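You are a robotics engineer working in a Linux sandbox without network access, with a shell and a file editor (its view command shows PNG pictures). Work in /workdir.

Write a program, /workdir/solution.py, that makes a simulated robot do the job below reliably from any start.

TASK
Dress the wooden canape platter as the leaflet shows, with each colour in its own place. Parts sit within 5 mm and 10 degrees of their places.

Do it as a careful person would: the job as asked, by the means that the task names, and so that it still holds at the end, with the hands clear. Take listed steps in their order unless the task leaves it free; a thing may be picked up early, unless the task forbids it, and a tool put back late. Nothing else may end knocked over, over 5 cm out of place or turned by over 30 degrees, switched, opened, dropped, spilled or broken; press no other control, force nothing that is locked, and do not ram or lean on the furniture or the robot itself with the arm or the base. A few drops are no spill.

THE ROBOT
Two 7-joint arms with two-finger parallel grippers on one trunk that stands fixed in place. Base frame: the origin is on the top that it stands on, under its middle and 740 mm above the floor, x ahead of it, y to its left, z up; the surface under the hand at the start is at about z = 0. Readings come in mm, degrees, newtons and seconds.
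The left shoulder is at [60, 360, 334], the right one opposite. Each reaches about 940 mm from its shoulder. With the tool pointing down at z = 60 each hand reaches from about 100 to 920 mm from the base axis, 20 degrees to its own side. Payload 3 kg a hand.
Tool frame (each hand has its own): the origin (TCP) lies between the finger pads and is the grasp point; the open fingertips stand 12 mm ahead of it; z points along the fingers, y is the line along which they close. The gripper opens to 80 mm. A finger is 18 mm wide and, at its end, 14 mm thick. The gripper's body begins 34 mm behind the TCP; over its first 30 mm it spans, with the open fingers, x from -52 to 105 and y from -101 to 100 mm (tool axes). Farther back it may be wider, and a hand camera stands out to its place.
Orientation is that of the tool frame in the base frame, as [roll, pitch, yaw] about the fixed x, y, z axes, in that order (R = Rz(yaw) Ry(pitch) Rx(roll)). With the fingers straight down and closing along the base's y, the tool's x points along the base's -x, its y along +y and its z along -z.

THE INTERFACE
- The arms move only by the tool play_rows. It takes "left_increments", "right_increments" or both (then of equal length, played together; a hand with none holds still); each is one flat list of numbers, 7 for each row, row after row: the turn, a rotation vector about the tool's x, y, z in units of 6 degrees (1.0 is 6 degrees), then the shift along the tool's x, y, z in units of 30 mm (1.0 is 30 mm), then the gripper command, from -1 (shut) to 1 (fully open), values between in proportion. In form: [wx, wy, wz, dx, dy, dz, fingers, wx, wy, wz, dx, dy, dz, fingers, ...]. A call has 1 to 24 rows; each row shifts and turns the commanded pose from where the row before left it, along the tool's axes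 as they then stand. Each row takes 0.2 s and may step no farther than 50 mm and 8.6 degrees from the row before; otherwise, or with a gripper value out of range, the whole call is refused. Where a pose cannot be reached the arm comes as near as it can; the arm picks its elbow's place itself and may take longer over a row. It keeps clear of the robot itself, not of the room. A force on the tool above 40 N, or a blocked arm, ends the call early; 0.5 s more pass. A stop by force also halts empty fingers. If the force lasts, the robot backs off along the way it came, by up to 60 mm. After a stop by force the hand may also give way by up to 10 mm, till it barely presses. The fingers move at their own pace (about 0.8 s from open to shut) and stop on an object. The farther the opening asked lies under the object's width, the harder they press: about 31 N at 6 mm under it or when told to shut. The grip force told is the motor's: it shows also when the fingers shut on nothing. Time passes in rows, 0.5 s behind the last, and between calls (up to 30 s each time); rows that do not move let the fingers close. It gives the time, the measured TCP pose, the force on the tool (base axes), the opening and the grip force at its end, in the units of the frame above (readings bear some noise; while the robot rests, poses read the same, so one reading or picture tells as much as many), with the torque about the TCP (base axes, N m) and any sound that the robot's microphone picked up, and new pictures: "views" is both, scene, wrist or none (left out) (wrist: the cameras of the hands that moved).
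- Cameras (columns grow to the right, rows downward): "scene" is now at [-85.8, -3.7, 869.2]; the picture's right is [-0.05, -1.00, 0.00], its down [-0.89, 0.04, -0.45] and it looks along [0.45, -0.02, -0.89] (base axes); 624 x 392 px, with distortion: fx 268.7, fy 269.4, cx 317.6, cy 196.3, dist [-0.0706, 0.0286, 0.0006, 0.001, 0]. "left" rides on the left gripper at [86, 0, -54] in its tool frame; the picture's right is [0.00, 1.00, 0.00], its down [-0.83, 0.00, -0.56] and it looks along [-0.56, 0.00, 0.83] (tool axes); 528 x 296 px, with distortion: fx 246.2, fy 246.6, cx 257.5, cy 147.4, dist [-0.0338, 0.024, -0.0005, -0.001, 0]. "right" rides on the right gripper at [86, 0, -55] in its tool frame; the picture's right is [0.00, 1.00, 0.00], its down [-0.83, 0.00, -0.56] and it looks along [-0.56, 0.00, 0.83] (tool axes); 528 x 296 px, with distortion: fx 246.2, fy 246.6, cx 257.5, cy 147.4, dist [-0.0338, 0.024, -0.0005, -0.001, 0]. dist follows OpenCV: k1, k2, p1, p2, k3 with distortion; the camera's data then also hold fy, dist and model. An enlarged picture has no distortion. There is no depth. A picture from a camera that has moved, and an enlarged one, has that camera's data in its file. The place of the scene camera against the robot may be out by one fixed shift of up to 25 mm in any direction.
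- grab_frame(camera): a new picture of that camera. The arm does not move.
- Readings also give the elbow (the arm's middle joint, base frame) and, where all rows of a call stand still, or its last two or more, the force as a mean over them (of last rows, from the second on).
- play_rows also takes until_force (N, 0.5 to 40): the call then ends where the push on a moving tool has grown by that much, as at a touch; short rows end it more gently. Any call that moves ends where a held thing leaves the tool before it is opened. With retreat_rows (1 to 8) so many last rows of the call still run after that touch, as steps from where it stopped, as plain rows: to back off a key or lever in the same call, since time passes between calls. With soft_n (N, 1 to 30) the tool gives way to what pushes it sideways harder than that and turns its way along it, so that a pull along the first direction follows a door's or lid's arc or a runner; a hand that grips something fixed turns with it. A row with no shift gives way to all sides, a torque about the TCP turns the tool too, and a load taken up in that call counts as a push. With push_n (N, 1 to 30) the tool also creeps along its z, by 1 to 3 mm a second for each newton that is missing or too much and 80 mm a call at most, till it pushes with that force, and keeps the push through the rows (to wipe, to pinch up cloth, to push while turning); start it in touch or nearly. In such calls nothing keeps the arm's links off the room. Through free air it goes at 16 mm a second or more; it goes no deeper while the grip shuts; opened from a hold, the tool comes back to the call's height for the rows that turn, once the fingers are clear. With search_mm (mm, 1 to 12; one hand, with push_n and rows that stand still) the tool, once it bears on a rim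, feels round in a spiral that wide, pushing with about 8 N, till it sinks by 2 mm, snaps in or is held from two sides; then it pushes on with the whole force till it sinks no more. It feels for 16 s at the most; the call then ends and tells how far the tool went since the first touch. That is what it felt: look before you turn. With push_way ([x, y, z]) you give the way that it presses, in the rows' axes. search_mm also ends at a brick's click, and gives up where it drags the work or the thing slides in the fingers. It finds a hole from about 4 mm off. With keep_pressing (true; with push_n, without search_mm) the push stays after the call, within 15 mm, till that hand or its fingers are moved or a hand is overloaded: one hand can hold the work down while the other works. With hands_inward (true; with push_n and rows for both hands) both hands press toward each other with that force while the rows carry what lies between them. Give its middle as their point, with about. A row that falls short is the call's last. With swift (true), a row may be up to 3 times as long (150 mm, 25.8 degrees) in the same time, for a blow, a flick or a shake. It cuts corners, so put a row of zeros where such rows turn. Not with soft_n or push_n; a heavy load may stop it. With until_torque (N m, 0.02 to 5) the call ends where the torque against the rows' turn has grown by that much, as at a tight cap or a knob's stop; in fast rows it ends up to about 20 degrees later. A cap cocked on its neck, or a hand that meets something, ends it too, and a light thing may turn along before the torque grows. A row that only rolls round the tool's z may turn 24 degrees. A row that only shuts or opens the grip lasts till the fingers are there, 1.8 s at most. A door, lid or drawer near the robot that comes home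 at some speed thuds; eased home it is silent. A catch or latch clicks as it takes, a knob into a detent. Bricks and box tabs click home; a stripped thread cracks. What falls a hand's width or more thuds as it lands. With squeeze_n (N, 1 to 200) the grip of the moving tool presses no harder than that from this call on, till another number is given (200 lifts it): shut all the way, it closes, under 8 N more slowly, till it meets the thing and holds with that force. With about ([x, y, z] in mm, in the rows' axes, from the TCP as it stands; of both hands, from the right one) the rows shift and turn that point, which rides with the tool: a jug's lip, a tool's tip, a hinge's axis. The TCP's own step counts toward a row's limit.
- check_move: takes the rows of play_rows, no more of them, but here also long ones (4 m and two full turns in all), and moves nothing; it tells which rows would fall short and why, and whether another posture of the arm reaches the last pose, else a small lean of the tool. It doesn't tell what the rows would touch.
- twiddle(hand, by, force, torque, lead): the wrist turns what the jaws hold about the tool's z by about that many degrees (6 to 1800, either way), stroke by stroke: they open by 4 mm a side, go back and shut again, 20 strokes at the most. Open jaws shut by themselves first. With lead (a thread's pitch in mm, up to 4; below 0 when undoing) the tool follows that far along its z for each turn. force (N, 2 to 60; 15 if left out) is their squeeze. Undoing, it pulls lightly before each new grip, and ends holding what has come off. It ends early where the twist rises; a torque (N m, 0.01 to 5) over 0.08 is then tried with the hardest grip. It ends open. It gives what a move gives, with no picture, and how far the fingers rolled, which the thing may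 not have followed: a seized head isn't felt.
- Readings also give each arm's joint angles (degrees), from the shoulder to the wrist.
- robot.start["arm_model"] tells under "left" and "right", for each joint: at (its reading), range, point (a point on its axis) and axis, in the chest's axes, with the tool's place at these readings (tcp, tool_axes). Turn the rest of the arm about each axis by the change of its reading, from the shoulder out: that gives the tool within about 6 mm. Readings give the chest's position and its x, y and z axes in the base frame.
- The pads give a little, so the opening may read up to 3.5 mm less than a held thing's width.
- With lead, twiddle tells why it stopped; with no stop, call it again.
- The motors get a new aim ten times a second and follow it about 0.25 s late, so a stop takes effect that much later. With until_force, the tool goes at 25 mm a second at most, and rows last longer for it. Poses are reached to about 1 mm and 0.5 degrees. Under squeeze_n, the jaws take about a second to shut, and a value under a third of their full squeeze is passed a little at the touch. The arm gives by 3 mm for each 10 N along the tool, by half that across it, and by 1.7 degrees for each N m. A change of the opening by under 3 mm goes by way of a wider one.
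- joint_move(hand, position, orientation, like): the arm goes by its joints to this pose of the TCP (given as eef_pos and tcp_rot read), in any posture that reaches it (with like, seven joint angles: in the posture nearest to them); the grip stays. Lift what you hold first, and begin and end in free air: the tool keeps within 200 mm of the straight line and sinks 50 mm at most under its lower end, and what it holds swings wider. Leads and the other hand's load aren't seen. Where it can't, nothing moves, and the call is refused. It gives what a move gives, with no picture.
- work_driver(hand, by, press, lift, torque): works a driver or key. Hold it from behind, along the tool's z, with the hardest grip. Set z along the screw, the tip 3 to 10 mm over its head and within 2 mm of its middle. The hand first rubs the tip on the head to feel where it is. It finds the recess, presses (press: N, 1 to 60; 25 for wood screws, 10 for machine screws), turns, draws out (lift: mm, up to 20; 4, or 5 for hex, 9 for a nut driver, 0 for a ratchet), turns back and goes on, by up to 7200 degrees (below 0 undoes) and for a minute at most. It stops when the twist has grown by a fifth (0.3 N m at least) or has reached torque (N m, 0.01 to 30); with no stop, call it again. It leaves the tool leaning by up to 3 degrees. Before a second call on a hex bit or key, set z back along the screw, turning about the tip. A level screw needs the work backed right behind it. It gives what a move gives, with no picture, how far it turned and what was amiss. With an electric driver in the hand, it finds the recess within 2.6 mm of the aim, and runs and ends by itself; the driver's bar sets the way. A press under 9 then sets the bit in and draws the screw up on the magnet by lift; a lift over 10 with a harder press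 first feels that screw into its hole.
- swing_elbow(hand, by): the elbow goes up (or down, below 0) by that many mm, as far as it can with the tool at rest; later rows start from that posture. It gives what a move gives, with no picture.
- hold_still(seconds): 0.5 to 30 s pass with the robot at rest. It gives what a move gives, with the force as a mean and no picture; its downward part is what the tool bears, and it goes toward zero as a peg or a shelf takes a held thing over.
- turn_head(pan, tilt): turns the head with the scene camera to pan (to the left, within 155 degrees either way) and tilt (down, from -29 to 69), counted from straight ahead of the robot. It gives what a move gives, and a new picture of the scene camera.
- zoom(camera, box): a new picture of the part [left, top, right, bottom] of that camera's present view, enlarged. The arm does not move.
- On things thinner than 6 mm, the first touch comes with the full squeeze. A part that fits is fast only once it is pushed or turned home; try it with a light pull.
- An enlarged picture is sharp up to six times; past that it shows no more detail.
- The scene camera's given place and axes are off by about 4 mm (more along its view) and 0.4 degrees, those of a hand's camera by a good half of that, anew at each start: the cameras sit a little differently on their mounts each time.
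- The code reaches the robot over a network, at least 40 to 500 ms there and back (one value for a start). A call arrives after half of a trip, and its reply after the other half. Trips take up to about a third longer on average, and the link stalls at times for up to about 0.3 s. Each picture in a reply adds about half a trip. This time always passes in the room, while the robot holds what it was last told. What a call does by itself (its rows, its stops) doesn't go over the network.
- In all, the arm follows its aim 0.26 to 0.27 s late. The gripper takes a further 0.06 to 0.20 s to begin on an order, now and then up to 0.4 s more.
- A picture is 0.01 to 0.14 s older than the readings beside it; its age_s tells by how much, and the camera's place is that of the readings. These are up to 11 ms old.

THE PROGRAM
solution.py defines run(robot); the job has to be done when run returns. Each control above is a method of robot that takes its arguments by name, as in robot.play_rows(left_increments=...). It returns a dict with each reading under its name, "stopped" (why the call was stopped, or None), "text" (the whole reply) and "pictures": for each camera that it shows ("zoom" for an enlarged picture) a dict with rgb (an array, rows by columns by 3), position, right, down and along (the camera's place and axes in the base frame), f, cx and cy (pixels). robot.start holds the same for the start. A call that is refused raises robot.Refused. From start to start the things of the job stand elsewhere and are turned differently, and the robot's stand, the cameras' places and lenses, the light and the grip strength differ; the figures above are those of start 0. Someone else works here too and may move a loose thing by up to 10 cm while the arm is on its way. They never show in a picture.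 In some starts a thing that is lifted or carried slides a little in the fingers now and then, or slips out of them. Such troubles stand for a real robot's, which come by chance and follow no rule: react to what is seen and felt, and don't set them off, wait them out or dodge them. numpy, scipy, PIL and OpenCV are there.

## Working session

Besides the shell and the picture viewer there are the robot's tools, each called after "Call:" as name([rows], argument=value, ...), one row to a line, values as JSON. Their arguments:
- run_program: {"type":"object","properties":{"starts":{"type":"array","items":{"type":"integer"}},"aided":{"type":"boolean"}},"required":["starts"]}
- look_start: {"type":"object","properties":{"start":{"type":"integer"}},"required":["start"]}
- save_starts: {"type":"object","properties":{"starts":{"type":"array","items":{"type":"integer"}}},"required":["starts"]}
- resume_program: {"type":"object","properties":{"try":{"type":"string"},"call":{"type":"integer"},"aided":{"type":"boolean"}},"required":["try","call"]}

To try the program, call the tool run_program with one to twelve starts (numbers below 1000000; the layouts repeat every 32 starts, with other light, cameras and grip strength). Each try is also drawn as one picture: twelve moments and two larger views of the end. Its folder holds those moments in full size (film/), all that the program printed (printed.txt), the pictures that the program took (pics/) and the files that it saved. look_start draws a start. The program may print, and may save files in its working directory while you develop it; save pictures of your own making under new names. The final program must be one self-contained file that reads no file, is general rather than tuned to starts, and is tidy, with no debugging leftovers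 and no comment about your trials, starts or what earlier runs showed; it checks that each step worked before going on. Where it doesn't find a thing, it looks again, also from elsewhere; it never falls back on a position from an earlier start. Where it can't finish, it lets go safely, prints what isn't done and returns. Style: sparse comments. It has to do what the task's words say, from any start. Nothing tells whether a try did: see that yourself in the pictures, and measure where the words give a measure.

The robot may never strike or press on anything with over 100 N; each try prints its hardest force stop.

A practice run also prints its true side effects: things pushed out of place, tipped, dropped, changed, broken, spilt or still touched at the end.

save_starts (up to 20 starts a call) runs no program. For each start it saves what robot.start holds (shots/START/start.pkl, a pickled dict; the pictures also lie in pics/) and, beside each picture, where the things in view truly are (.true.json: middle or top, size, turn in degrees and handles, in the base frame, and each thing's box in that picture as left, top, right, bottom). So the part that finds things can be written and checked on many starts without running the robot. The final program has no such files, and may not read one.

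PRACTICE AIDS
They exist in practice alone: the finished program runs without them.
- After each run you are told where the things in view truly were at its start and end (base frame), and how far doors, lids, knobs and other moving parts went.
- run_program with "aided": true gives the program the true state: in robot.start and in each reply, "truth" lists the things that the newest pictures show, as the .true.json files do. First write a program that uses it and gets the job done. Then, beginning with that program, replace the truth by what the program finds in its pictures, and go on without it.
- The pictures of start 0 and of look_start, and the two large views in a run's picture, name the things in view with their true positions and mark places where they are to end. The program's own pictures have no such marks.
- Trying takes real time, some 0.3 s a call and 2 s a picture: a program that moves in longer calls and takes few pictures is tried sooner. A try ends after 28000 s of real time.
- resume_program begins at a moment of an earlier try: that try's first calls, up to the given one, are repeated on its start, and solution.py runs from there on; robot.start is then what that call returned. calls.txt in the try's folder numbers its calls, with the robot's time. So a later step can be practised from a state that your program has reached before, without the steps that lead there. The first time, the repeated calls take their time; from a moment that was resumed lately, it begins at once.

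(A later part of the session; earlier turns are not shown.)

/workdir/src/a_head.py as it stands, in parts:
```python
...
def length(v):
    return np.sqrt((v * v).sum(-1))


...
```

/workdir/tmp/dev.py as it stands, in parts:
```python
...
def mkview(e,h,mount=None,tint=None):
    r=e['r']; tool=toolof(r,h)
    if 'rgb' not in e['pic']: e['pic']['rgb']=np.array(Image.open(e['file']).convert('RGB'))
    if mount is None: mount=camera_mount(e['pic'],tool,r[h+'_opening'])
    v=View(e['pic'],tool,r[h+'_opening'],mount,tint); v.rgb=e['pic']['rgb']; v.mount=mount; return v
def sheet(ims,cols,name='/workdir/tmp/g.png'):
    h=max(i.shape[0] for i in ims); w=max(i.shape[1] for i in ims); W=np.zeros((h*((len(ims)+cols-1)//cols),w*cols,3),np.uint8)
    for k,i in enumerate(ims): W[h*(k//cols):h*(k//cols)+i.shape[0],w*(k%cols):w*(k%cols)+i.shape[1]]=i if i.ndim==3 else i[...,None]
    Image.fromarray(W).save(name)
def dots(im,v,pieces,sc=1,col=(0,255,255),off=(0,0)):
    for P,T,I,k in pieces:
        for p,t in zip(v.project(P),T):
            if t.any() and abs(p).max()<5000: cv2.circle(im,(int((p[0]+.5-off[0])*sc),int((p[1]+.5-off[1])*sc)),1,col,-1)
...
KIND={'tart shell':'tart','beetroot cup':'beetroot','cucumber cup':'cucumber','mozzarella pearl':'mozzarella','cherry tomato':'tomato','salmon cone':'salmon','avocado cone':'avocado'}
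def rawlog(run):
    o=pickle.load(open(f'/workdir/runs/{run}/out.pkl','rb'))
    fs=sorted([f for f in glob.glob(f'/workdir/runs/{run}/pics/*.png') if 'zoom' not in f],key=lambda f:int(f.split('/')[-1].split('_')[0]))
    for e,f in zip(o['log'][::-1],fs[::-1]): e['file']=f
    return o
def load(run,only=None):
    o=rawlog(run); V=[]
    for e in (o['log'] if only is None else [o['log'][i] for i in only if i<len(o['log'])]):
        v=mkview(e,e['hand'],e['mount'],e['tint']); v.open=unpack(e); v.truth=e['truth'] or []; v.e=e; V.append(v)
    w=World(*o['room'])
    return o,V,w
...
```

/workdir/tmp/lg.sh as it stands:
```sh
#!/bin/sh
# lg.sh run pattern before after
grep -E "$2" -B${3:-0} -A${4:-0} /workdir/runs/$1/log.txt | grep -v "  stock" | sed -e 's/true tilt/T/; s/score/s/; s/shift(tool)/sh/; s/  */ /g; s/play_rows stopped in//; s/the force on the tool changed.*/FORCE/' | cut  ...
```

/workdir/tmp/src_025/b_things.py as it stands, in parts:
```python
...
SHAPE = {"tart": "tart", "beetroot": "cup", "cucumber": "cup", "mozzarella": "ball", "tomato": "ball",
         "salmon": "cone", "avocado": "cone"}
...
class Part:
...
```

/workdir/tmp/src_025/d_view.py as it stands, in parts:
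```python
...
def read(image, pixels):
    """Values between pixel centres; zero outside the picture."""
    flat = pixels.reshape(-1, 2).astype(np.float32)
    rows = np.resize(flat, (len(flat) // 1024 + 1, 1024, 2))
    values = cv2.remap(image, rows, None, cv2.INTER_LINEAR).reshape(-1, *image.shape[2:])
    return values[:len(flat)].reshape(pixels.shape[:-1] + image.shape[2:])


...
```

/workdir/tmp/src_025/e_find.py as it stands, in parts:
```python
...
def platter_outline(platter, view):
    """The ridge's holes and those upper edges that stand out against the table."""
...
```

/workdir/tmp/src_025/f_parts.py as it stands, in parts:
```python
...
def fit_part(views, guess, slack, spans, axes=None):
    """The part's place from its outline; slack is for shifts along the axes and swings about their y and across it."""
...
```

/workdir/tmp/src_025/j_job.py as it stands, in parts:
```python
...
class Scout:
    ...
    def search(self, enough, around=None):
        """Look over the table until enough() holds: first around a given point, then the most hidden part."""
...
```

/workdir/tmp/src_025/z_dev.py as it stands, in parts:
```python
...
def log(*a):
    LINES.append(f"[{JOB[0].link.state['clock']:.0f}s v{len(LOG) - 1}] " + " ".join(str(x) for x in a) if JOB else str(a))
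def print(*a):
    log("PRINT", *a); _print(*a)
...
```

```bash
cd /workdir; grep -n -B9 -A3 "PRINT" runs/023_start75/log.txt | cut -c1-230 | head -120
```

```text
63-[306s v30] lowered [-0.5 -0.4  0.3] False
64-[310s v31] placed beetroot left [342.8 114.7  29.5] tilt 0.0 yaw -20.3 score 1.00 err [-0.2 -0.3 -0.5] true tilt 0 yaw 134.0 | off [-1.4 -0.6  0. ]
65-[316s v32] plan cucumber left [214.9  10.1  11.3] (np.float64(2.4), np.True_, array([  -0.,    0., -100.]), 53)
66-[324s v33] hover cucumber left [214.9  10.9  11. ] tilt 0.1 yaw 28.4 score 0.97 err [-1.1 -0.1 -0. ] true tilt 0 yaw 169.0 
67-[331s v33] lowered [-0.4  0.9  0.3] False
68-[334s v33] shut 28.3
69-[337s v34] held cucumber left [348.2  43.3  94.6] tilt 0.1 yaw -164.3 score 1.00 err [ 0.2  0.3 -0.4] true tilt 0 yaw -168.0 | shift(tool) [ 0.   0.1 -0.2] prior tilt 0.0 yaw -122.8 err [ 0.1  0.1 -0.6] tru open 28.3 s0 1.00
70-[344s v34] lowered [ 0.7 -0.2  4.5] True
71-[350s v35] platter [380.2   9.7 -86.5] [0.8] 0.7715166803988972
72:[350s v35] PRINT the cucumber does not go into its place
73-[350s v35] aside [243.7 -75.3  26.3]
74-[361s v35] lowered [0.4 1.3 2.4] True
75-[369s v36] platter [380.1   9.2 -86.6] [0.8] 0.4524241825301322
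--
79-[369s v36] placed tart left [ 355.6 -101.4   22.3] tilt 0.0 yaw 62.1 score 1.00 err [-0.4 -1.4 -0.7] true tilt 0 yaw 69.0 | off [-0.8 -0.9  0. ]
80-[383s v38] way up cucumber [ 0. -0.  1.]
81-[383s v38] plan cucumber left [243.5 -74.8  11.2] (np.float64(2.1), np.True_, array([  -0.,    0., -100.]), 53)
82-[389s v39] hover cucumber left [243.9 -75.   10.8] tilt 0.1 yaw 20.1 score 1.00 err [-0.1  0.  -0.2] true tilt 0 yaw 161.0 
83-[397s v39] lowered [ 0.2  0.7 -0.8] False
84-[400s v39] shut 28.2
85-[403s v40] held cucumber left [348.3  44.   95.5] tilt 0.1 yaw -20.4 score 1.00 err [ 0.3 -0.   0.5] true tilt 0 yaw 176.0 | shift(tool) [-0.   0.1 -0.4] prior tilt 0.1 yaw -19.0 err [ 0.2 -0.   0.1] tru open 28.2 s0 1.00
86-[410s v40] lowered [ 0.5 -0.3  5.1] True
87-[416s v41] platter [379.9   9.6 -86.6] [0.8] 0.8525543823857835
88:[416s v41] PRINT the cucumber does not go into its place
89-[416s v41] aside [219.5 -51.8  25. ]
90-[428s v41] lowered [-0.  -0.   2.3] True
91-[437s v42] platter [379.5   9.4 -86.6] [0.8] 1.0901940573862898
--
184-[959s v88] shut 29.3
185-[968s v89] held salmon left [429.9 -96.9 132.2] tilt 0.2 yaw 85.7 score 0.86  | shift(tool) [-0.2  0.2 -0.1] prior tilt 0.2 yaw 104.3  open 29.3 s0 0.86
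186-[976s v89] lowered [0.6 0.3 1.8] False
187-[979s v90] placed salmon left [431.9 -96.2  66.9] tilt 0.0 yaw -123.0 score 0.71  | off [ 1.6  0.  -0.1]
188-[988s v91] platter [379.9  14.4 -86.6] [0.8] 5.322264420940062
189-[988s v91] placed mozzarella left [343.7 114.1  46.8] tilt 0.0 yaw 140.1 score 1.00 err [-1.3  0.1 -0.2] true tilt 0 yaw 123.0 | off [ 0.2 -6.3 -0. ]
190-[992s v92] platter [380.1  14.4 -86.6] [0.8] 0.3091628378616021
191-[992s v92] placed mozzarella left [343.9 113.9  46.8] tilt 0.0 yaw 141.9 score 1.00 err [-1.1 -0.1 -0.2] true tilt 0 yaw 123.0 | off [ 0.4 -6.5 -0. ]
192-[996s v93] placed mozzarella left [344.5 113.9  46.9] tilt 0.0 yaw 143.2 score 1.00 err [-0.5 -0.1 -0.1] true tilt 0 yaw 123.0 | off [ 1.  -6.5  0. ]
193:[996s v93] PRINT the mozzarella has left its place
194-[996s v93] placed tomato left [347.9  47.4  46.8] tilt 0.0 yaw 27.4 score 1.00 err [-2.1 -0.6 -2.2] true tilt 8 yaw -63.0 | off [ 0.1 -1.1 -0. ]
195-[996s v93] placed mozzarella left [350.8 -30.8  46.9] tilt 0.0 yaw -176.9 score 1.00 err [-0.2 -0.8 -0.1] true tilt 0 yaw -6.0 | off [-1.3 -7.5  0. ]
196-[999s v94] platter [380.   14.7 -86.6] [0.8] 0.2878157305112859
197-[999s v94] placed mozzarella left [350.9 -30.6  46.9] tilt 0.0 yaw 159.0 score 1.00 err [-0.1 -0.6 -0.1] true tilt 0 yaw -6.0 | off [-1.2 -7.3  0. ]
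198-[1002s v95] placed mozzarella left [350.7 -30.7  46.9] tilt 0.0 yaw -178.1 score 1.00 err [-0.3 -0.7 -0.1] true tilt 0 yaw -6.0 | off [-1.4 -7.4  0. ]
199:[1002s v95] PRINT the mozzarella has left its place
200-[1002s v95] placed tomato left [ 355.3 -100.7   46.8] tilt 0.0 yaw 136.9 score 1.00 err [-0.7 -0.7 -0.2] true tilt 0 yaw 132.0 | off [-1.1 -5.5  0. ]
201-[1005s v96] platter [380.2  14.1 -86.5] [0.8] 0.5289576465649652
202-[1005s v96] placed tomato left [ 355.7 -101.1   46.8] tilt 0.0 yaw 145.1 score 1.00 err [-0.3 -1.1 -0.2] true tilt 0 yaw 132.0 | off [-0.7 -5.9  0. ]
203-[1009s v97] placed tomato left [ 355.  -100.3   46.8] tilt 0.0 yaw 95.0 score 1.00 err [-1.  -0.3 -0.2] true tilt 0 yaw 132.0 | off [-1.4 -5.1  0. ]
204:[1009s v97] PRINT the tomato has left its place
205-[1009s v97] placed salmon left [417.1 121.1  67. ] tilt 0.0 yaw 173.9 score 0.62 err [-0.9  0.1 -0. ] true tilt 0 yaw -29.0 | off [-0.3 -3.7 -0. ]
206-[1009s v97] placed avocado left [421.9  48.5  67. ] tilt 0.0 yaw -87.0 score 0.62 err [-1.1  0.5 -0. ] true tilt 0 yaw -144.0 | off [ 0.2 -4.5 -0. ]
207-[1009s v97] placed avocado left [426.6 -23.6  67. ] tilt 0.0 yaw -79.3 score 0.86 err [-0.4 -0.6 -0. ] true tilt 0 yaw -91.0 | off [ 0.6 -4.6 -0. ]
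--
232-[1210s v112] platter [379.6  14.6 -86.5] [0.8] 0.4752619365022813
233-[1210s v112] placed mozzarella left [343.6 117.   46.8] tilt 0.0 yaw 162.3 score 1.00 err [-2.4  0.  -0.2] true tilt 0 yaw 130.0 | off [ 0.1 -3.4 -0. ]
234-[1210s v112] placed tomato left [347.6  45.   46.8] tilt 0.0 yaw -140.5 score 1.00 err [-1.4 -1.  -0.2] true tilt 0 yaw -65.0 | off [-0.3 -3.6 -0. ]
235-[1210s v112] placed mozzarella left [350.9 -26.7  46.9] tilt 0.0 yaw 151.6 score 1.00 err [-1.1 -0.7 -0.1] true tilt 0 yaw -7.0 | off [-1.3 -3.4  0. ]
236-[1210s v112] placed tomato left [356.2 -96.1  46.8] tilt 0.0 yaw 171.5 score 1.00 err [-0.8 -1.1 -0.2] true tilt 5 yaw 133.0 | off [-0.2 -0.9 -0. ]
237-[1210s v112] placed salmon left [417.  120.9  67. ] tilt 0.0 yaw -179.9 score 0.61 err [-1.  -0.1 -0. ] true tilt 0 yaw -29.0 | off [-0.4 -3.9 -0. ]
238-[1210s v112] placed avocado left [421.6  48.4  67. ] tilt 0.0 yaw -89.9 score 0.57 err [-1.4  0.4 -0. ] true tilt 0 yaw -144.0 | off [-0.1 -4.6 -0. ]
239-[1210s v112] placed avocado left [426.3 -23.6  67. ] tilt 0.0 yaw -85.9 score 0.95 err [-0.7 -0.6 -0. ] true tilt 0 yaw -91.0 | off [ 0.4 -4.6 -0. ]
240-[1210s v112] placed salmon left [430.1 -95.7  67. ] tilt 0.0 yaw -32.4 score 0.91  | off [-0.2 -4.9  0. ]
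241:[1218s v112] PRINT The platter is dressed.
242-[1218s v112] real 2794 cpu 393 MB 146
```

```bash
cd /workdir; cat tmp/dev.py; cat > tmp/t.py <<'E'
exec(open('/workdir/tmp/dev.py').read())
o=rawlog('023_start75')
last=None
for i,e in enumerate(o['log']):
    T=[t for t in e['truth'] or [] if 'platter' in t['name']]
    if T and (last is None or T[0]['centre']!=last): print(i,T[0]['centre'],T[0]['yaw']); last=T[0]['centre']
for i in (91,112):
  print(i,[(t['name'][:6],t['centre'],t.get('tilt')) for t in o['log'][i]['truth']])
E
python tmp/t.py; grep -E "platter|placed (tart|cuc|beet)" runs/023_start75/log.txt | cut -c1-170 | head -50
```

```text
import glob, pickle, sys, time, json
exec(compile(''.join(open(_f).read() for _f in sorted(glob.glob('/workdir/src/[a-y]_*.py'))),'/workdir/solution.py','exec'))
from PIL import Image
np.set_printoptions(precision=2,suppress=True,linewidth=200)
def toolof(r,h): return (np.array(r[h+'_eef_pos']),Rotation.from_euler('xyz',r[h+'_tcp_rot'],degrees=True).as_matrix())
def mkview(e,h,mount=None,tint=None):
    r=e['r']; tool=toolof(r,h)
    if 'rgb' not in e['pic']: e['pic']['rgb']=np.array(Image.open(e['file']).convert('RGB'))
    if mount is None: mount=camera_mount(e['pic'],tool,r[h+'_opening'])
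    v=View(e['pic'],tool,r[h+'_opening'],mount,tint); v.rgb=e['pic']['rgb']; v.mount=mount; return v
def sheet(ims,cols,name='/workdir/tmp/g.png'):
    h=max(i.shape[0] for i in ims); w=max(i.shape[1] for i in ims); W=np.zeros((h*((len(ims)+cols-1)//cols),w*cols,3),np.uint8)
    for k,i in enumerate(ims): W[h*(k//cols):h*(k//cols)+i.shape[0],w*(k%cols):w*(k%cols)+i.shape[1]]=i if i.ndim==3 else i[...,None]
    Image.fromarray(W).save(name)
def dots(im,v,pieces,sc=1,col=(0,255,255),off=(0,0)):
    for P,T,I,k in pieces:
        for p,t in zip(v.project(P),T):
            if t.any() and abs(p).max()<5000: cv2.circle(im,(int((p[0]+.5-off[0])*sc),int((p[1]+.5-off[1])*sc)),1,col,-1)
def text(im,s,at=(3,12),col=(0,255,255)): cv2.putText(im,str(s),(int(at[0]),int(at[1])),cv2.FONT_HERSHEY_SIMPLEX,0.4,col,1)
KIND={'tart shell':'tart','beetroot cup':'beetroot','cucumber cup':'cucumber','mozzarella pearl':'mozzarella','cherry tomato':'tomato','salmon cone':'salmon','avocado cone':'avocado'}
def rawlog(run):
    o=pickle.load(open(f'/workdir/runs/{run}/out.pkl','rb'))
    fs=sorted([f for f in glob.glob(f'/workdir/runs/{run}/pics/*.png') if 'zoom' not in f],key=lambda f:int(f.split('/')[-1].split('_')[0]))
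    for e,f in zip(o['log'][::-1],fs[::-1]): e['file']=f
    return o
def load(run,only=None):
    o=rawlog(run); V=[]
    for e in (o['log'] if only is None else [o['log'][i] for i in only if i<len(o['log'])]):
        v=mkview(e,e['hand'],e['mount'],e['tint']); v.open=unpack(e); v.truth=e['truth'] or []; v.e=e; V.append(v)
    w=World(*o['room'])
    return o,V,w
def alltruth(V):
    T={}
    for v in V:
        for t in v.truth: T[t['name'],tuple(t['centre'])]=t
    return list(T.values())
def crop(v,c,half=60,size=150):
    p=v.project(np.array(c,float)); r=half*246/length(v.position-c); sc=size/(2*r)
    M=np.array([[sc,0,(0.5-(p[0]-r))*sc-.5],[0,sc,(0.5-(p[1]-r))*sc-.5]]); 
    return cv2.warpAffine(v.rgb,M,(size,size),flags=cv2.INTER_CUBIC),sc,(p[0]-r,p[1]-r)
def truepart(t):
    k=KIND[t['name']]; c=np.array(t['centre'],float); ax=UP.copy()
    if SHAPE[k]=='cone' and t['tilt']>20: ax=np.sin(np.radians(t['tilt']))*heading(t['yaw'])+np.cos(np.radians(t['tilt']))*UP
    p=Part(k,c,ax); p.foot=c-ax*p.profile[-1,0]/2; return p
def hullmask(v,p,lo=-1,hi=100,shrink=0):
    pr=p.profile; hs=np.unique(np.clip(np.r_[pr[:,0],lo,hi],max(lo,pr[0,0]),min(hi,pr[-1,0]))); rs=np.interp(hs,*pr.T)
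    P=np.vstack([ring(24)*r+h*UP for h,r in zip(hs,rs)])@swing(UP,p.axis).T+p.foot
    m=np.zeros(v.open.shape,np.uint8)
    if ((P-v.position)@v.axes[:,2]).min()>30: cv2.fillConvexPoly(m,cv2.convexHull((v.project(P)*8).round().astype(np.int32)),1,shift=3)
    if shrink>0: m=cv2.erode(m,np.ones((2*shrink+1,)*2,np.uint8))
    if shrink<0: m=cv2.dilate(m,np.ones((-2*shrink+1,)*2,np.uint8))
    return (m>0)&(v.open>0)
def note(*a): pass
def unpack(e): return (e['open'] if e['open'].ndim==2 else np.unpackbits(e['open']).reshape(296,528)).astype(np.float32)
0 [381.0, 10.0, 24.0] -87.0
91 [('canape', [381.0, 10.0, 24.0], 0), ('tart s', [353.0, -28.0, 23.0], 0), ('beetro', [352.0, -30.0, 30.0], 0), ('mozzar', [351.0, -30.0, 47.0], 0), ('salmon', [418.0, 121.0, 67.0], 0), ('tart s', [347.0, 42.0, 25.0], 8), ('cucumb', [349.0, 45.0, 32.0], 8), ('cherry', [356.0, -100.0, 47.0], 0), ('avocad', [423.0, 48.0, 67.0], 0), ('tart s', [356.0, -100.0, 23.0], 0), ('beetro', [344.0, 114.0, 30.0], 0), ('mozzar', [345.0, 114.0, 47.0], 0), ('avocad', [427.0, -23.0, 67.0], 0), ('tart s', [344.0, 115.0, 23.0], 0), ('cucumb', [356.0, -99.0, 30.0], 0), ('cherry', [350.0, 48.0, 49.0], 8)]
112 [('canape', [381.0, 10.0, 24.0], 0), ('tart s', [353.0, -28.0, 23.0], 0), ('beetro', [351.0, -26.0, 30.0], 0), ('mozzar', [352.0, -26.0, 47.0], 0), ('salmon', [418.0, 121.0, 67.0], 0), ('tart s', [348.0, 44.0, 23.0], 0), ('cucumb', [349.0, 46.0, 30.0], 0), ('cherry', [357.0, -95.0, 47.0], 5), ('avocad', [423.0, 48.0, 67.0], 0), ('tart s', [356.0, -99.0, 23.0], 0), ('beetro', [345.0, 117.0, 30.0], 0), ('mozzar', [346.0, 117.0, 47.0], 0), ('avocad', [427.0, -23.0, 67.0], 0), ('tart s', [344.0, 116.0, 23.0], 0), ('cucumb', [356.0, -96.0, 30.0], 0), ('cherry', [349.0, 46.0, 47.0], 0)]
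[25s v3] platter [380.2   9.1 -86.8] [0.8 0.8] 2.4212930409292355
[37s v5] platter [380.2   9.1 -86.8] [([381.0, 10.0, 24.0], -87.0)]
[79s v9] placed tart right [344.1 115.6  22.3] tilt 0.0 yaw 160.9 score 1.00 err [ 0.1  0.6 -0.7] true tilt 0 yaw 93.0 | off [-0.1  0.3  0. ]
[119s v13] platter [380.4  10.2 -87.2] [0.8] 1.524773673854443
[134s v15] placed tart right [347.1  41.9  22.2] tilt 0.0 yaw 43.3 score 0.72 err [ 1.1  0.9 -3.8] true tilt 8 yaw 25.0 | off [-1.1 -1.5 -0. ]
[192s v20] placed tart right [352.5 -27.3  22.2] tilt 0.0 yaw 99.4 score 0.97 err [-0.5  0.7 -0.8] true tilt 0 yaw 130.0 | off [ 0.2  1.2 -0. ]
[251s v24] placed tart left [355.6 -99.9  22.3] tilt 0.0 yaw 96.4 score 1.00 err [-0.4  0.1 -0.7] true tilt 0 yaw 69.0 | off [-0.7  0.5  0. ]
[257s v25] platter [380.    9.3 -86.6] [0.8] 0.566199323072718
[257s v25] placed tart left [342.2 115.1  22.3] tilt 0.0 yaw -39.7 score 1.00 err [-1.8  0.1 -0.7] true tilt 0 yaw 93.0 | off [-2.  -0.1  0. ]
[257s v25] placed tart left [344.7  41.2  22.3] tilt 0.0 yaw -11.2 score 1.00 err [-1.3  0.2 -3.7] true tilt 8 yaw 25.0 | off [-3.6 -2.1  0. ]
[257s v25] placed tart left [351.7 -28.3  22.3] tilt 0.0 yaw 45.5 score 1.00 err [-1.3 -0.3 -0.7] true tilt 0 yaw 130.0 | off [-0.6  0.3  0. ]
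[257s v25] placed tart left [ 355.5 -101.3   22.3] tilt 0.0 yaw 78.9 score 1.00 err [-0.5 -1.3 -0.7] true tilt 0 yaw 69.0 | off [-0.8 -0.8  0. ]
[294s v29] platter [379.8   9.2 -86.5] [0.8] 0.9019020821240006
[310s v31] placed beetroot left [342.8 114.7  29.5] tilt 0.0 yaw -20.3 score 1.00 err [-0.2 -0.3 -0.5] true tilt 0 yaw 134.0 | off [-1.4 -0.6  0. ]
[350s v35] platter [380.2   9.7 -86.5] [0.8] 0.7715166803988972
[369s v36] platter [380.1   9.2 -86.6] [0.8] 0.4524241825301322
[369s v36] placed beetroot left [341.3 115.5  29.5] tilt 0.0 yaw 170.1 score 0.93 err [-1.7  0.5 -0.5] true tilt 0 yaw 134.0 | off [-2.9  0.2  0. ]
[369s v36] placed tart left [345.2  41.4  22.3] tilt 0.0 yaw -16.6 score 1.00 err [-1.8  0.4 -3.7] true tilt 8 yaw 26.0 | off [-3. -2.  0.]
[369s v36] placed tart left [351.7 -28.4  22.3] tilt 0.0 yaw 62.0 score 1.00 err [-1.3 -0.4 -0.7] true tilt 0 yaw 130.0 | off [-0.6  0.2  0. ]
[369s v36] placed tart left [ 355.6 -101.4   22.3] tilt 0.0 yaw 62.1 score 1.00 err [-0.4 -1.4 -0.7] true tilt 0 yaw 69.0 | off [-0.8 -0.9  0. ]
[416s v41] platter [379.9   9.6 -86.6] [0.8] 0.8525543823857835
[437s v42] platter [379.5   9.4 -86.6] [0.8] 1.0901940573862898
[437s v42] placed beetroot left [340.7 115.6  29.5] tilt 0.0 yaw 146.7 score 0.93 err [-2.3  0.6 -0.5] true tilt 0 yaw 134.0 | off [-3.4  0.3  0. ]
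[437s v42] placed tart left [345.1  41.7  22.3] tilt 0.0 yaw -13.3 score 1.00 err [-1.9  0.7 -3.7] true tilt 8 yaw 25.0 | off [-3.1 -1.6  0. ]
[437s v42] placed tart left [351.2 -28.3  22.3] tilt 0.0 yaw 38.6 score 1.00 err [-1.8 -0.3 -0.7] true tilt 0 yaw 130.0 | off [-1.1  0.3  0. ]
[437s v42] placed tart left [ 355.  -101.2   22.3] tilt 0.0 yaw 52.1 score 1.00 err [-1.  -1.2 -0.7] true tilt 0 yaw 69.0 | off [-1.3 -0.8  0. ]
[481s v47] placed cucumber left [350.4  43.4  29.5] tilt 0.0 yaw 86.8 score 0.88 err [ 1.4 -0.6 -2.5] true tilt 8 yaw -138.0 | off [2.2 0.  0. ]
[522s v51] placed beetroot left [352.1 -27.3  29.5] tilt 0.0 yaw 158.3 score 1.00 err [-0.9 -0.3 -0.5] true tilt 0 yaw -116.0 | off [-0.2  1.3 -0. ]
[569s v56] placed cucumber left [ 356.2 -100.    29.5] tilt 0.0 yaw 130.2 score 1.00 err [ 0.2  0.  -0.5] true tilt 0 yaw -169.0 | off [-0.1  0.4  0. ]
[574s v57] platter [380.    9.2 -86.6] [0.8] 0.5308263360569694
[574s v57] placed beetroot left [341.1 115.3  29.5] tilt 0.0 yaw 146.6 score 0.93 err [-1.9  0.3 -0.5] true tilt 0 yaw 134.0 | off [-3.1  0.1  0. ]
[574s v57] placed cucumber left [347.5  45.1  29.5] tilt 0.0 yaw 103.9 score 1.00 err [-1.5  1.1 -2.5] true tilt 8 yaw -138.0 | off [-0.7  1.7  0. ]
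[574s v57] placed beetroot left [351.7 -28.3  29.5] tilt 0.0 yaw 166.5 score 1.00 err [-1.3 -1.3 -0.5] true tilt 0 yaw -116.0 | off [-0.6  0.2  0. ]
[574s v57] placed cucumber left [ 355.7 -100.9   29.5] tilt 0.0 yaw -162.1 score 1.00 err [-0.3 -0.9 -0.5] true tilt 0 yaw -169.0 | off [-0.6 -0.5  0. ]
[751s v74] platter [380.1   9.1 -86.5] [0.8] 0.6085304200576308
[988s v91] platter [379.9  14.4 -86.6] [0.8] 5.322264420940062
[992s v92] platter [380.1  14.4 -86.6] [0.8] 0.3091628378616021
[999s v94] platter [380.   14.7 -86.6] [0.8] 0.2878157305112859
[1005s v96] platter [380.2  14.1 -86.5] [0.8] 0.5289576465649652
[1056s v101] platter [379.9  14.5 -86.5] [0.9] 0.18514712388552457
[1210s v112] platter [379.6  14.6 -86.5] [0.8] 0.4752619365022813
[1218s v112] PRINT The platter is dressed.
```

```bash
cd /workdir; python tmp/an.py 023_start75 6 16 all | cut -c1-200; cat tmp/sv.py; cat > tmp/t.py <<'E'
exec(open('/workdir/tmp/dev.py').read())
o,V,w=load('023_start75',[74,91,92,112])
ims=[]
for v,pl in zip(V,[(380.1,9.1,-86.5),(379.9,14.4,-86.6),(380.1,14.4,-86.6),(379.6,14.6,-86.5)]):
    im=cv2.resize(v.rgb,None,fx=1.8,fy=1.8,interpolation=cv2.INTER_CUBIC)
    dots(im,v,platter_outline(pl,v),1.8); ims.append(im)
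sheet(ims,2)
E
python tmp/t.py
```

```text
v6 plan tart right [234.8 110.3 6.6] ((2.2), True_, ([0, -0, -100]), 73)
v7 hover tart right [235.2 110.3 6.4] tilt 0.1 s 0.94 err [0.2 0.3 -1.6] T 0 
v7 lowered [0.3 -0.2 -0.4] False
v7 shut 49.0
v8 held tart right [344.1 115 87.5] tilt 0.4 s 1.00 err [0.1 0 -0.5] T 0 | sh [0.1 -0 -0.6] prior err [0.2 0.1 -1.2] open 49.0 s0 1.00
v8 lowered [-0.6 0.3 0.7] False
v9 placed tart right [344.1 115.6 22.3] tilt 0.0 s 1.00 err [0.1 0.6 -0.7] T 0 | off [-0.1 0.3 0]
v10 plan tart right [350.4 336.7 10.5] ((2.6), True_, ([0, -0, -100]), 73)
v11 hover tart right [352.2 336.3 9.8] tilt 0.0 s 0.91 err [1.2 0.3 -2.2] T 0 
v11 lowered [0.8 0.7 -0.6] False
v11 shut 48.6
v12 held tart right [347.6 41.8 88] tilt 1.1 s 0.88 err [1.6 1.8 -2] T 2 | sh [1.4 -0.4 -0.1] prior err [2.4 3 -2.1] open 47.5 s0 0.88
v13 platter [380.4 10.2 -87.2] [0.8] 1.524773673854443
v14 held tart right [347.3 42.4 87.8] tilt 1.0 s 0.88 err [1.3 1.4 -2.2] T 2 | sh [1.3 -0.4 -0.2] prior err [2.1 2.6 -2.3] open 47.5 s0 0.88
v14 lowered [0.8 0.1 1.7] False
v15 placed tart right [347.1 41.9 22.2] tilt 0.0 s 0.72 err [1.1 0.9 -3.8] T 8 | off [-1.1 -1.5 -0]
v16 plan tart right [252.7 320 10.6] ((4.9), True_, ([0, -0, -100]), 73)
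# python tmp/sv.py run:idx,idx ...   shows views with noted outlines
exec(open('/workdir/tmp/dev.py').read())
ims=[]
for a in sys.argv[1:]:
    run,idx=a.split(':'); o=rawlog(run)
    for i in idx.split(','):
        e=o['log'][int(i)]; v=mkview(e,e['hand'],e['mount'],e['tint']); im=v.rgb.copy()
        g=np.clip(110/np.median(im),1,2); im=np.clip(im*g,0,255).astype(np.uint8)
        im[(cv2.Canny(unpack(e).astype(np.uint8)*255,50,100)>0)]=(0,0,255)
        for what,kind,foot,axis in e.get('notes',[]):
            for P,T,I,k in part_outline(Part(kind,foot,axis),v):
                for p,t in zip(v.project(P),T):
                    if t.any() and 0<=p[0]<527 and 0<=p[1]<295: cv2.circle(im,(int(p[0]+.5),int(p[1]+.5)),1,(255,0,255) if what=='prior' else (0,255,255),-1)
        text(im,f'{run} {i} {e["hand"]}'); ims.append(im)
sheet(ims,3 if len(ims)>4 else 2)
```

View /workdir/tmp/g.png

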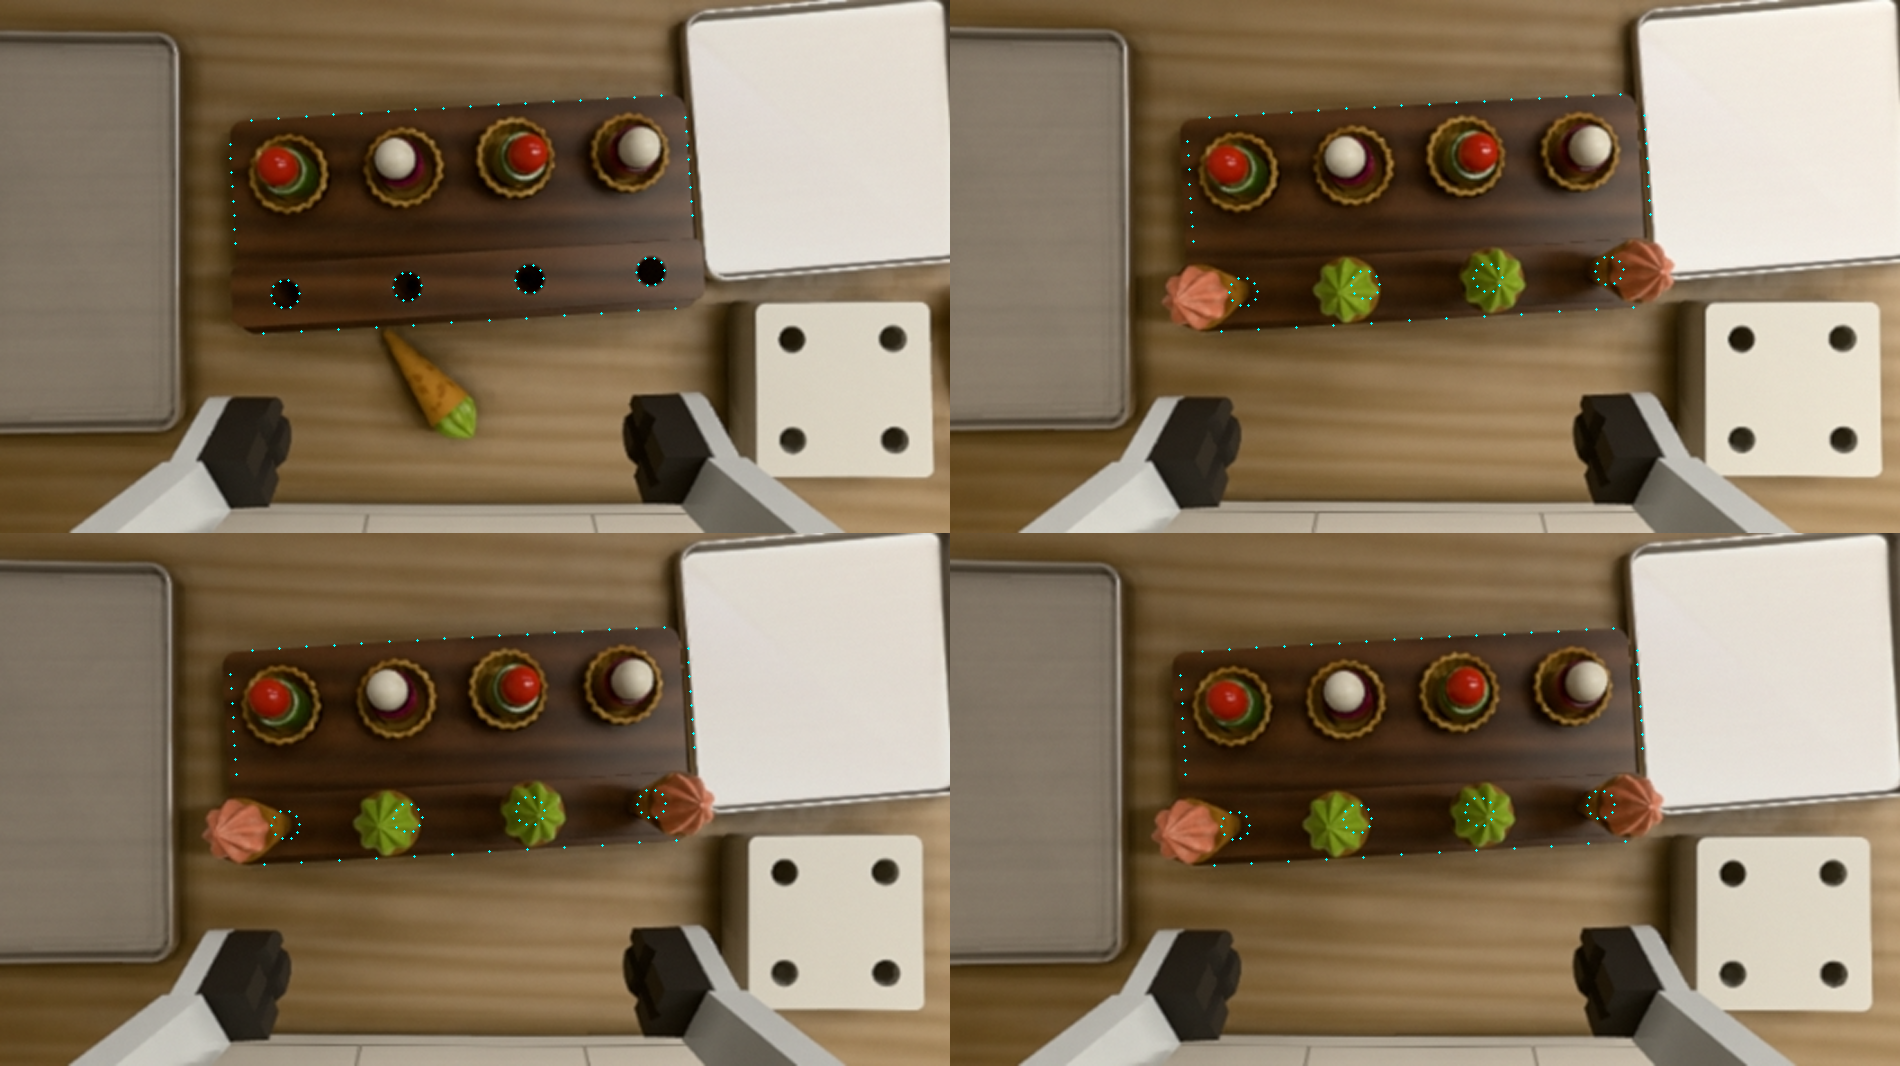

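```bash
cd /workdir; cat > tmp/t.py <<'E'
import re,glob,numpy as np
np.set_printoptions(precision=2,suppress=True)
D={}
for f in sorted(glob.glob('/workdir/runs/02[0-3]*/log.txt')):
    L=open(f).read().split('\n'); sh=None
    for i,l in enumerate(L):
        m=re.search(r'shut ([\d.]+)',l)
        if m: sh=float(m[1])
        m=re.search(r'held (\w+) \w+ \[.*?\] tilt.*?score ([\d.]+) err \[(.*?)\] true tilt (\d+).*?shift\(tool\) \[(.*?)\].*?err \[(.*?)\].*open ([\d.]+) s0 ([\d.]+)',l)
        if m:
            k={'beetroot':'cup','cucumber':'cup','tomato':'ball','mozzarella':'ball','salmon':'cone','avocado':'cone'}.get(m[1],m[1])
            e=np.array(m[3].split(),float); pe=np.array(m[6].split(),float); s=np.array(m[5].split(),float)
            D.setdefault(k,[]).append((np.hypot(*e[:2]),np.hypot(*pe[:2]),e[2],pe[2],float(m[2]),float(m[8]),int(m[4]),sh-float(m[7]),*s,f.split('/')[-2],l.split(']')[0]))
for k,v in D.items():
    a=np.array([x[:11] for x in v]); print(k,len(a),'seen xy',np.percentile(a[:,0],[50,90,100]),'prior xy',np.percentile(a[:,1],[50,90,100]))
    if k!='cone':
      for x in v:
        if max(x[:2])>2.3 or x[7]>0.6: print('   ',np.array(x[:11]),x[11],x[12])
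E
python tmp/t.py
```

```text
cone 56 seen xy [1.03 7.06 8.  ] prior xy [1.12 6.98 7.71]
tart 73 seen xy [0.81 3.26 3.69] prior xy [ 0.89  3.04 10.56]
    [ 0.14  0.63 -0.4   0.    0.76  0.76  6.    1.7   0.5   0.2   0.4 ] 023_start71 [83s v9
    [ 2.41  3.84 -2.   -2.1   0.88  0.88  2.    1.1   1.4  -0.4  -0.1 ] 023_start75 [115s v12
    [ 1.91  3.34 -2.2  -2.3   0.88  0.88  2.    1.1   1.3  -0.4  -0.2 ] 023_start75 [123s v14
    [ 0.71 10.56 -0.2  -2.7   0.92  0.42  1.    0.   11.3  -0.5  -2.5 ] 023_start75 [178s v18
    [ 0.92  2.34  0.3  -1.5   1.    1.    0.    1.1  -1.4  -0.   -1.8 ] 023_start80 [224s v18
    [ 0.51  0.54 -0.8  -1.9   0.92  0.92  1.    0.8  -0.1  -0.1  -1.1 ] 023_start82 [186s v16
    [ 0.2   2.87 -0.2  -1.8   1.    1.    2.    0.   -2.1   0.   -2.3 ] 023_start83 [224s v20
    [ 1.36  0.99  5.1   4.    0.67  0.67  1.    1.3  -0.8  -1.   -1.3 ] 023_start84 [239s v25
    [ 0.6   1.41  5.9   4.7   0.67  0.67  1.    1.3  -0.8  -1.1  -1.4 ] 023_start84 [247s v27
    [ 3.33  1.3   6.2   3.9   0.88  0.42  0.    0.    2.2  -1.9  -2.3 ] 023_start84 [367s v39
    [ 3.69  3.32  7.4   7.3   0.92  0.92  1.    0.    0.1  -0.3  -0.1 ] 023_start84 [368s v40
    [ 3.65  3.28  6.8   6.7   0.88  0.88  1.    0.    0.1  -0.4  -0.  ] 023_start84 [379s v42
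    [ 3.3   3.07  6.8   6.7   0.83  0.83  1.    0.7   0.   -0.4  -0.1 ] 023_start84 [390s v44
    [ 3.38  3.05  8.5   8.4   0.88  0.88  2.    0.    0.2  -0.4  -0.  ] 023_start84 [470s v53
    [ 3.45  3.01  8.3   8.2   0.88  0.88  2.    0.    0.2  -0.4  -0.  ] 023_start84 [485s v55
    [ 3.55  1.14  6.2   3.7   0.85  0.46  0.    0.1   1.7  -2.   -2.5 ] 023_start84 [637s v69
    [ 3.35  3.1   6.1   6.    0.87  0.87  2.    0.1   0.1  -0.3  -0.  ] 023_start84 [639s v70
    [ 3.13  2.93  6.6   6.5   1.    1.    2.    0.    0.1  -0.2  -0.  ] 023_start84 [649s v72
cup 61 seen xy [0.61 1.4  4.75] prior xy [0.51 1.4  4.74]
    [ 2.94  2.39  2.4   2.3   0.52  0.52  0.    0.   -0.3  -0.8  -0.2 ] 023_start84 [865s v93
    [ 4.49  0.81  7.7   2.5   0.9   0.35  0.    0.    3.   -2.2  -5.2 ] 023_start84 [1173s v126
    [ 4.75  4.74  8.    8.1   1.    1.    4.    0.    0.   -0.2   0.1 ] 023_start84 [1175s v127
ball 54 seen xy [0.92 1.94 6.76] prior xy [0.76 1.62 2.16]
    [ 2.44  2.16  1.7   1.9   0.63  0.63  0.    0.2   0.3  -0.1   0.1 ] 023_start66 [872s v66
    [ 2.83  0.14 -3.   -0.7   0.63  0.36  0.    0.   -2.7   0.2   2.3 ] 023_start76 [497s v49
    [ 0.22  0.22 -0.9  -0.7   1.    1.    0.    0.6   0.1  -0.1   0.1 ] 023_start77 [731s v60
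    [ 6.76  1.1  -2.4   0.2   0.27  0.18  3.    0.   -6.8   0.8   4.5 ] 023_start81 [628s v55
```

```bash
cd /workdir; cat > tmp/t.py <<'E'
exec(open('/workdir/tmp/dev.py').read())
R_={}
for run in sorted(r.split('/')[-1] for r in glob.glob('/workdir/runs/02[0-3]*')):
    if run=='023_start84': continue
    try: o=rawlog(run)
    except Exception: continue
    for i,e in enumerate(o['log']):
        for what,kind,foot,axis in e.get('notes',[]):
            if what!='prior' or SHAPE[kind]=='cone': continue
            part=Part(kind,foot,axis); T=[t for t in e['truth'] or [] if KIND.get(t['name'])==kind and length(part.middle-t['centre'])<20]
            if not T: continue
            v=mkview(e,e['hand'],e['mount'],e['tint']); R=v.tool[1]; c=np.array(T[0]['centre'])
            res=[(part.middle-c,0)]
            for sl in ([0.5,0.3,0.5,0.5,0.3],[1.5,0.3,0.7,0.5,0.3],[1.5,0.3,1.5,2,0.3],[3,0.3,0.5,0.5,0.3]):
                s=fit_part([v],part,sl,[6,4,3],R); res.append((s.middle-c,s.score))
            R_.setdefault(SHAPE[kind],[]).append((run,i,[np.hypot(*r[0][:2]) for r in res],[r[1] for r in res],[r[0][2] for r in res]))
for k,v in R_.items():
    a=np.array([x[2] for x in v]); print(k,len(a)); print(np.percentile(a,[50,90,100],axis=0))
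    for x in v:
        if max(x[2])>2.2: print('  ',x[0],x[1],np.array(x[2]),np.array(x[3][1:]),np.array(x[4]).round(1))
E
python tmp/t.py
```

```text
tart 48
[[ 0.56  0.51  0.5   0.49  0.54]
 [ 2.22  1.53  1.17  1.08  1.15]
 [10.58  9.35  6.35  8.89  1.81]]
   023_start75 12 [3.83 2.75 0.67 1.04 0.88] [0.32 0.88 0.92 0.8 ] [-2.1 -2.1 -0.8 -1.2 -1.1]
   023_start75 14 [3.35 2.26 0.31 0.6  0.49] [0.44 0.88 0.92 0.88] [-2.3 -2.3 -0.9 -1.3 -1.3]
   023_start75 18 [10.58  9.35  6.35  8.89  1.49] [0.15 0.42 0.41 0.65] [-2.7 -4.9 -4.2 -5.4 -2.2]
   023_start80 18 [2.34 0.97 0.47 0.88 0.43] [1. 1. 1. 1.] [-1.5  0.2 -0.1  0.4 -0.5]
   023_start83 20 [2.82 0.28 0.61 0.1  1.12] [1.   1.   1.   0.93] [-1.8 -0.2 -1.  -0.1 -1.7]
cup 49
[[0.47 0.48 0.49 0.51 0.61]
 [1.02 1.14 1.19 1.1  1.4 ]
 [1.41 1.42 1.6  1.66 1.68]]
ball 50
[[0.77 0.88 1.05 1.11 1.12]
 [1.62 1.72 1.99 1.95 2.1 ]
 [2.16 2.43 3.03 3.55 2.92]]
   023_start66 66 [2.16 2.43 2.8  2.92 2.84] [0.8 0.8 0.8 0.8] [1.9 1.7 1.9 2.1 2. ]
   023_start75 68 [1.66 1.94 3.03 3.55 2.92] [0.69 0.67 0.67 0.67] [0.9 0.8 1.1 1.3 1. ]
   023_start75 100 [1.35 1.64 2.13 2.31 2.08] [1.   1.   1.   0.79] [1.5 1.5 1.8 1.9 1.7]
   023_start78 57 [1.78 1.86 2.16 2.48 2.02] [0.8 0.8 0.8 0.8] [1.5 1.7 1.9 2.1 1.8]
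   023_start82 58 [0.79 0.97 1.62 2.29 1.39] [0.83 0.83 0.83 0.83] [-0.9 -0.9 -1.  -1.2 -1. ]
```

```bash
cd /workdir; grep -E "stock mozz" runs/023_start66/log.txt; sh tmp/lg.sh 023_start66 "PRINT" 2 2 | cut -c1-170 | head -50
```

```text
[50s v6]   stock mozzarella [ 174.8 -178.2   11.1] tilt 0.0 yaw -149.9 1.00 506
[50s v6]   stock mozzarella [ 299.4 -496.    11.3] tilt 0.0 yaw -170.1 1.00 505
[50s v6]   stock mozzarella [485.9 457.7  11.2] tilt 0.0 yaw 119.1 0.51 486
[484s v42] placed beetroot right [ 360.8 -138.1 29.5] tilt 0.0 yaw -61.6 s 1.00 err [-0.2 -0.1 -0.5] T 0 yaw 99.0 | off [ 1. -1.1 0. ]
[484s v42] placed cucumber right [ 360.2 -210.8 29.5] tilt 0.0 yaw -134.0 s 1.00 err [ 0.2 -0.8 -0.5] T 0 yaw -19.0 | off [-0.1 -1.8 0. ]
[499s v43] PRINT the mozzarella has gone from its place
[514s v44] leaflet 1 [583.4 646.5 -0. ] [-0. 0.2 -0. ] 0.6470588235294118
[514s v44] PRINT the mozzarella has gone from its place
[557s v47] plan mozzarella right [ 298.7 -494.9 11.4] (np.float64(41.0), np.True_, array([ -0., -0., -100.]), 47)
[597s v48] hover mozzarella right [ 299.9 -494.7 11.5] tilt 0.0 yaw 71.4 s 0.51 err [0.9 0.3 0.5] T 0 yaw 33.0 
--
[608s v48] shut 22.0
[610s v48] REFUSED joint_move was refused: it found no way there; nothing moved
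[610s v48] PRINT joint_move was refused: it found no way there; nothing moved
[610s v48] aside [237.6 -22.7 16.5]
[610s v48] REFUSED joint_move was refused: it found no way there; nothing moved
[610s v48] PRINT joint_move was refused: it found no way there; nothing moved
[610s v48] aside [239.2 -23.5 16.5]
[616s v48] REFUSED joint_move was refused: it found no way there; nothing moved
[616s v48] PRINT joint_move was refused: it found no way there; nothing moved
[616s v48] aside [241.1 -23.4 16.5]
[616s v48] REFUSED joint_move was refused: it found no way there; nothing moved
[616s v48] PRINT joint_move was refused: it found no way there; nothing moved
[616s v48] aside [236.4 -19.9 16.5]
[628s v48] lowered [-0.5 0.2 2.7] True
--
[780s v60] lowered [ 0.4 -0.8 -0.6] True
[783s v61] placed tomato right [ 360.3 -210.2 46.9] tilt 0.0 yaw 54.6 s 1.00 err [ 0.3 -0.2 -0.1] T 0 yaw -87.0 | off [ 0. -1.3 0. ]
[819s v62] PRINT the mozzarella has gone from its place
[848s v64] plan mozzarella left [ 173.7 -176.6 11.9] (np.float64(2.5), np.True_, array([ -0., -0., -100.]), 47)
[856s v65] hover mozzarella left [ 174.4 -175.5 12.6] tilt 0.0 yaw -110.2 s 1.00 err [-0.6 1.5 1.6] T 0 yaw 156.0 
--
[1171s v81] plan salmon right [265. 312.8 11.2] (np.float64(11.4), np.True_, array([ 4., 13., -99.]), 55)
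[1207s v81] REFUSED joint_move was refused: it found no way there; nothing moved
[1207s v81] PRINT joint_move was refused: it found no way there; nothing moved
[1235s v82] plan salmon left [264.9 311.8 11.4] (np.float64(15.6), np.True_, array([-10., -22., -97.]), 46)
[1280s v83] hover salmon left [264.5 312.9 12.3] tilt 79.4 yaw 156.9 s 0.88 
[1288s v83] lowered [-0.9 -0.5 -0.3] False
[1290s v83] shut 30.2
[1293s v83] PRINT the salmon does not go into its place
[1293s v83] aside [219.8 -48.8 21.8]
[1308s v83] lowered [0.1 0.2 1.8] True
--
[1391s v89] placed avocado right [ 433.2 -136.6 67. ] tilt 0.0 yaw 140.7 s 0.90 err [-0.8 -0.6 0. ] T 0 yaw -145.0 | off [-0.6 -0.2 0. ]
[1391s v89] placed salmon right [ 434.3 -207.9 67. ] tilt 0.0 yaw 54.6 s 0.95 | off [-0. 0.6 -0. ]
[1398s v89] PRINT The platter is dressed.
[1398s v89] real 3398 cpu 620 MB 141
```

```bash
cd /workdir; python tmp/sv.py 023_start66:43,44,45,46,47,62,63,64; python - <<'E'
exec(open('/workdir/tmp/dev.py').read())
o=rawlog('023_start66')
for i in (43,44,45,46,47,62,63,64): print(i,o['log'][i]['r'][o['log'][i]['hand']+'_eef_pos'],[t['centre'] for t in o['log'][i]['truth'] if 'mozz' in t['name']])
E
```

```text
43 [242.8, -178.2, 168.1] [[175.0, -177.0, 11.0], [299.0, -495.0, 11.0]]
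44 [545.8, 423.7, 167.9] [[175.0, -177.0, 11.0], [299.0, -495.0, 11.0]]
45 [517.4, 321.2, 337.1] [[175.0, -177.0, 11.0], [299.0, -495.0, 11.0]]
46 [428.3, -197.6, 338.1] [[175.0, -177.0, 11.0], [299.0, -495.0, 11.0]]
47 [368.7, -497.3, 165.8] [[175.0, -177.0, 11.0], [299.0, -495.0, 11.0]]
62 [235.5, -211.7, 168.8] [[175.0, -177.0, 11.0], [360.0, -136.0, 47.0]]
63 [269.3, -118.1, 336.9] [[175.0, -177.0, 11.0], [360.0, -136.0, 47.0]]
64 [242.4, -177.8, 168.6] [[175.0, -177.0, 11.0], [360.0, -136.0, 47.0]]
```

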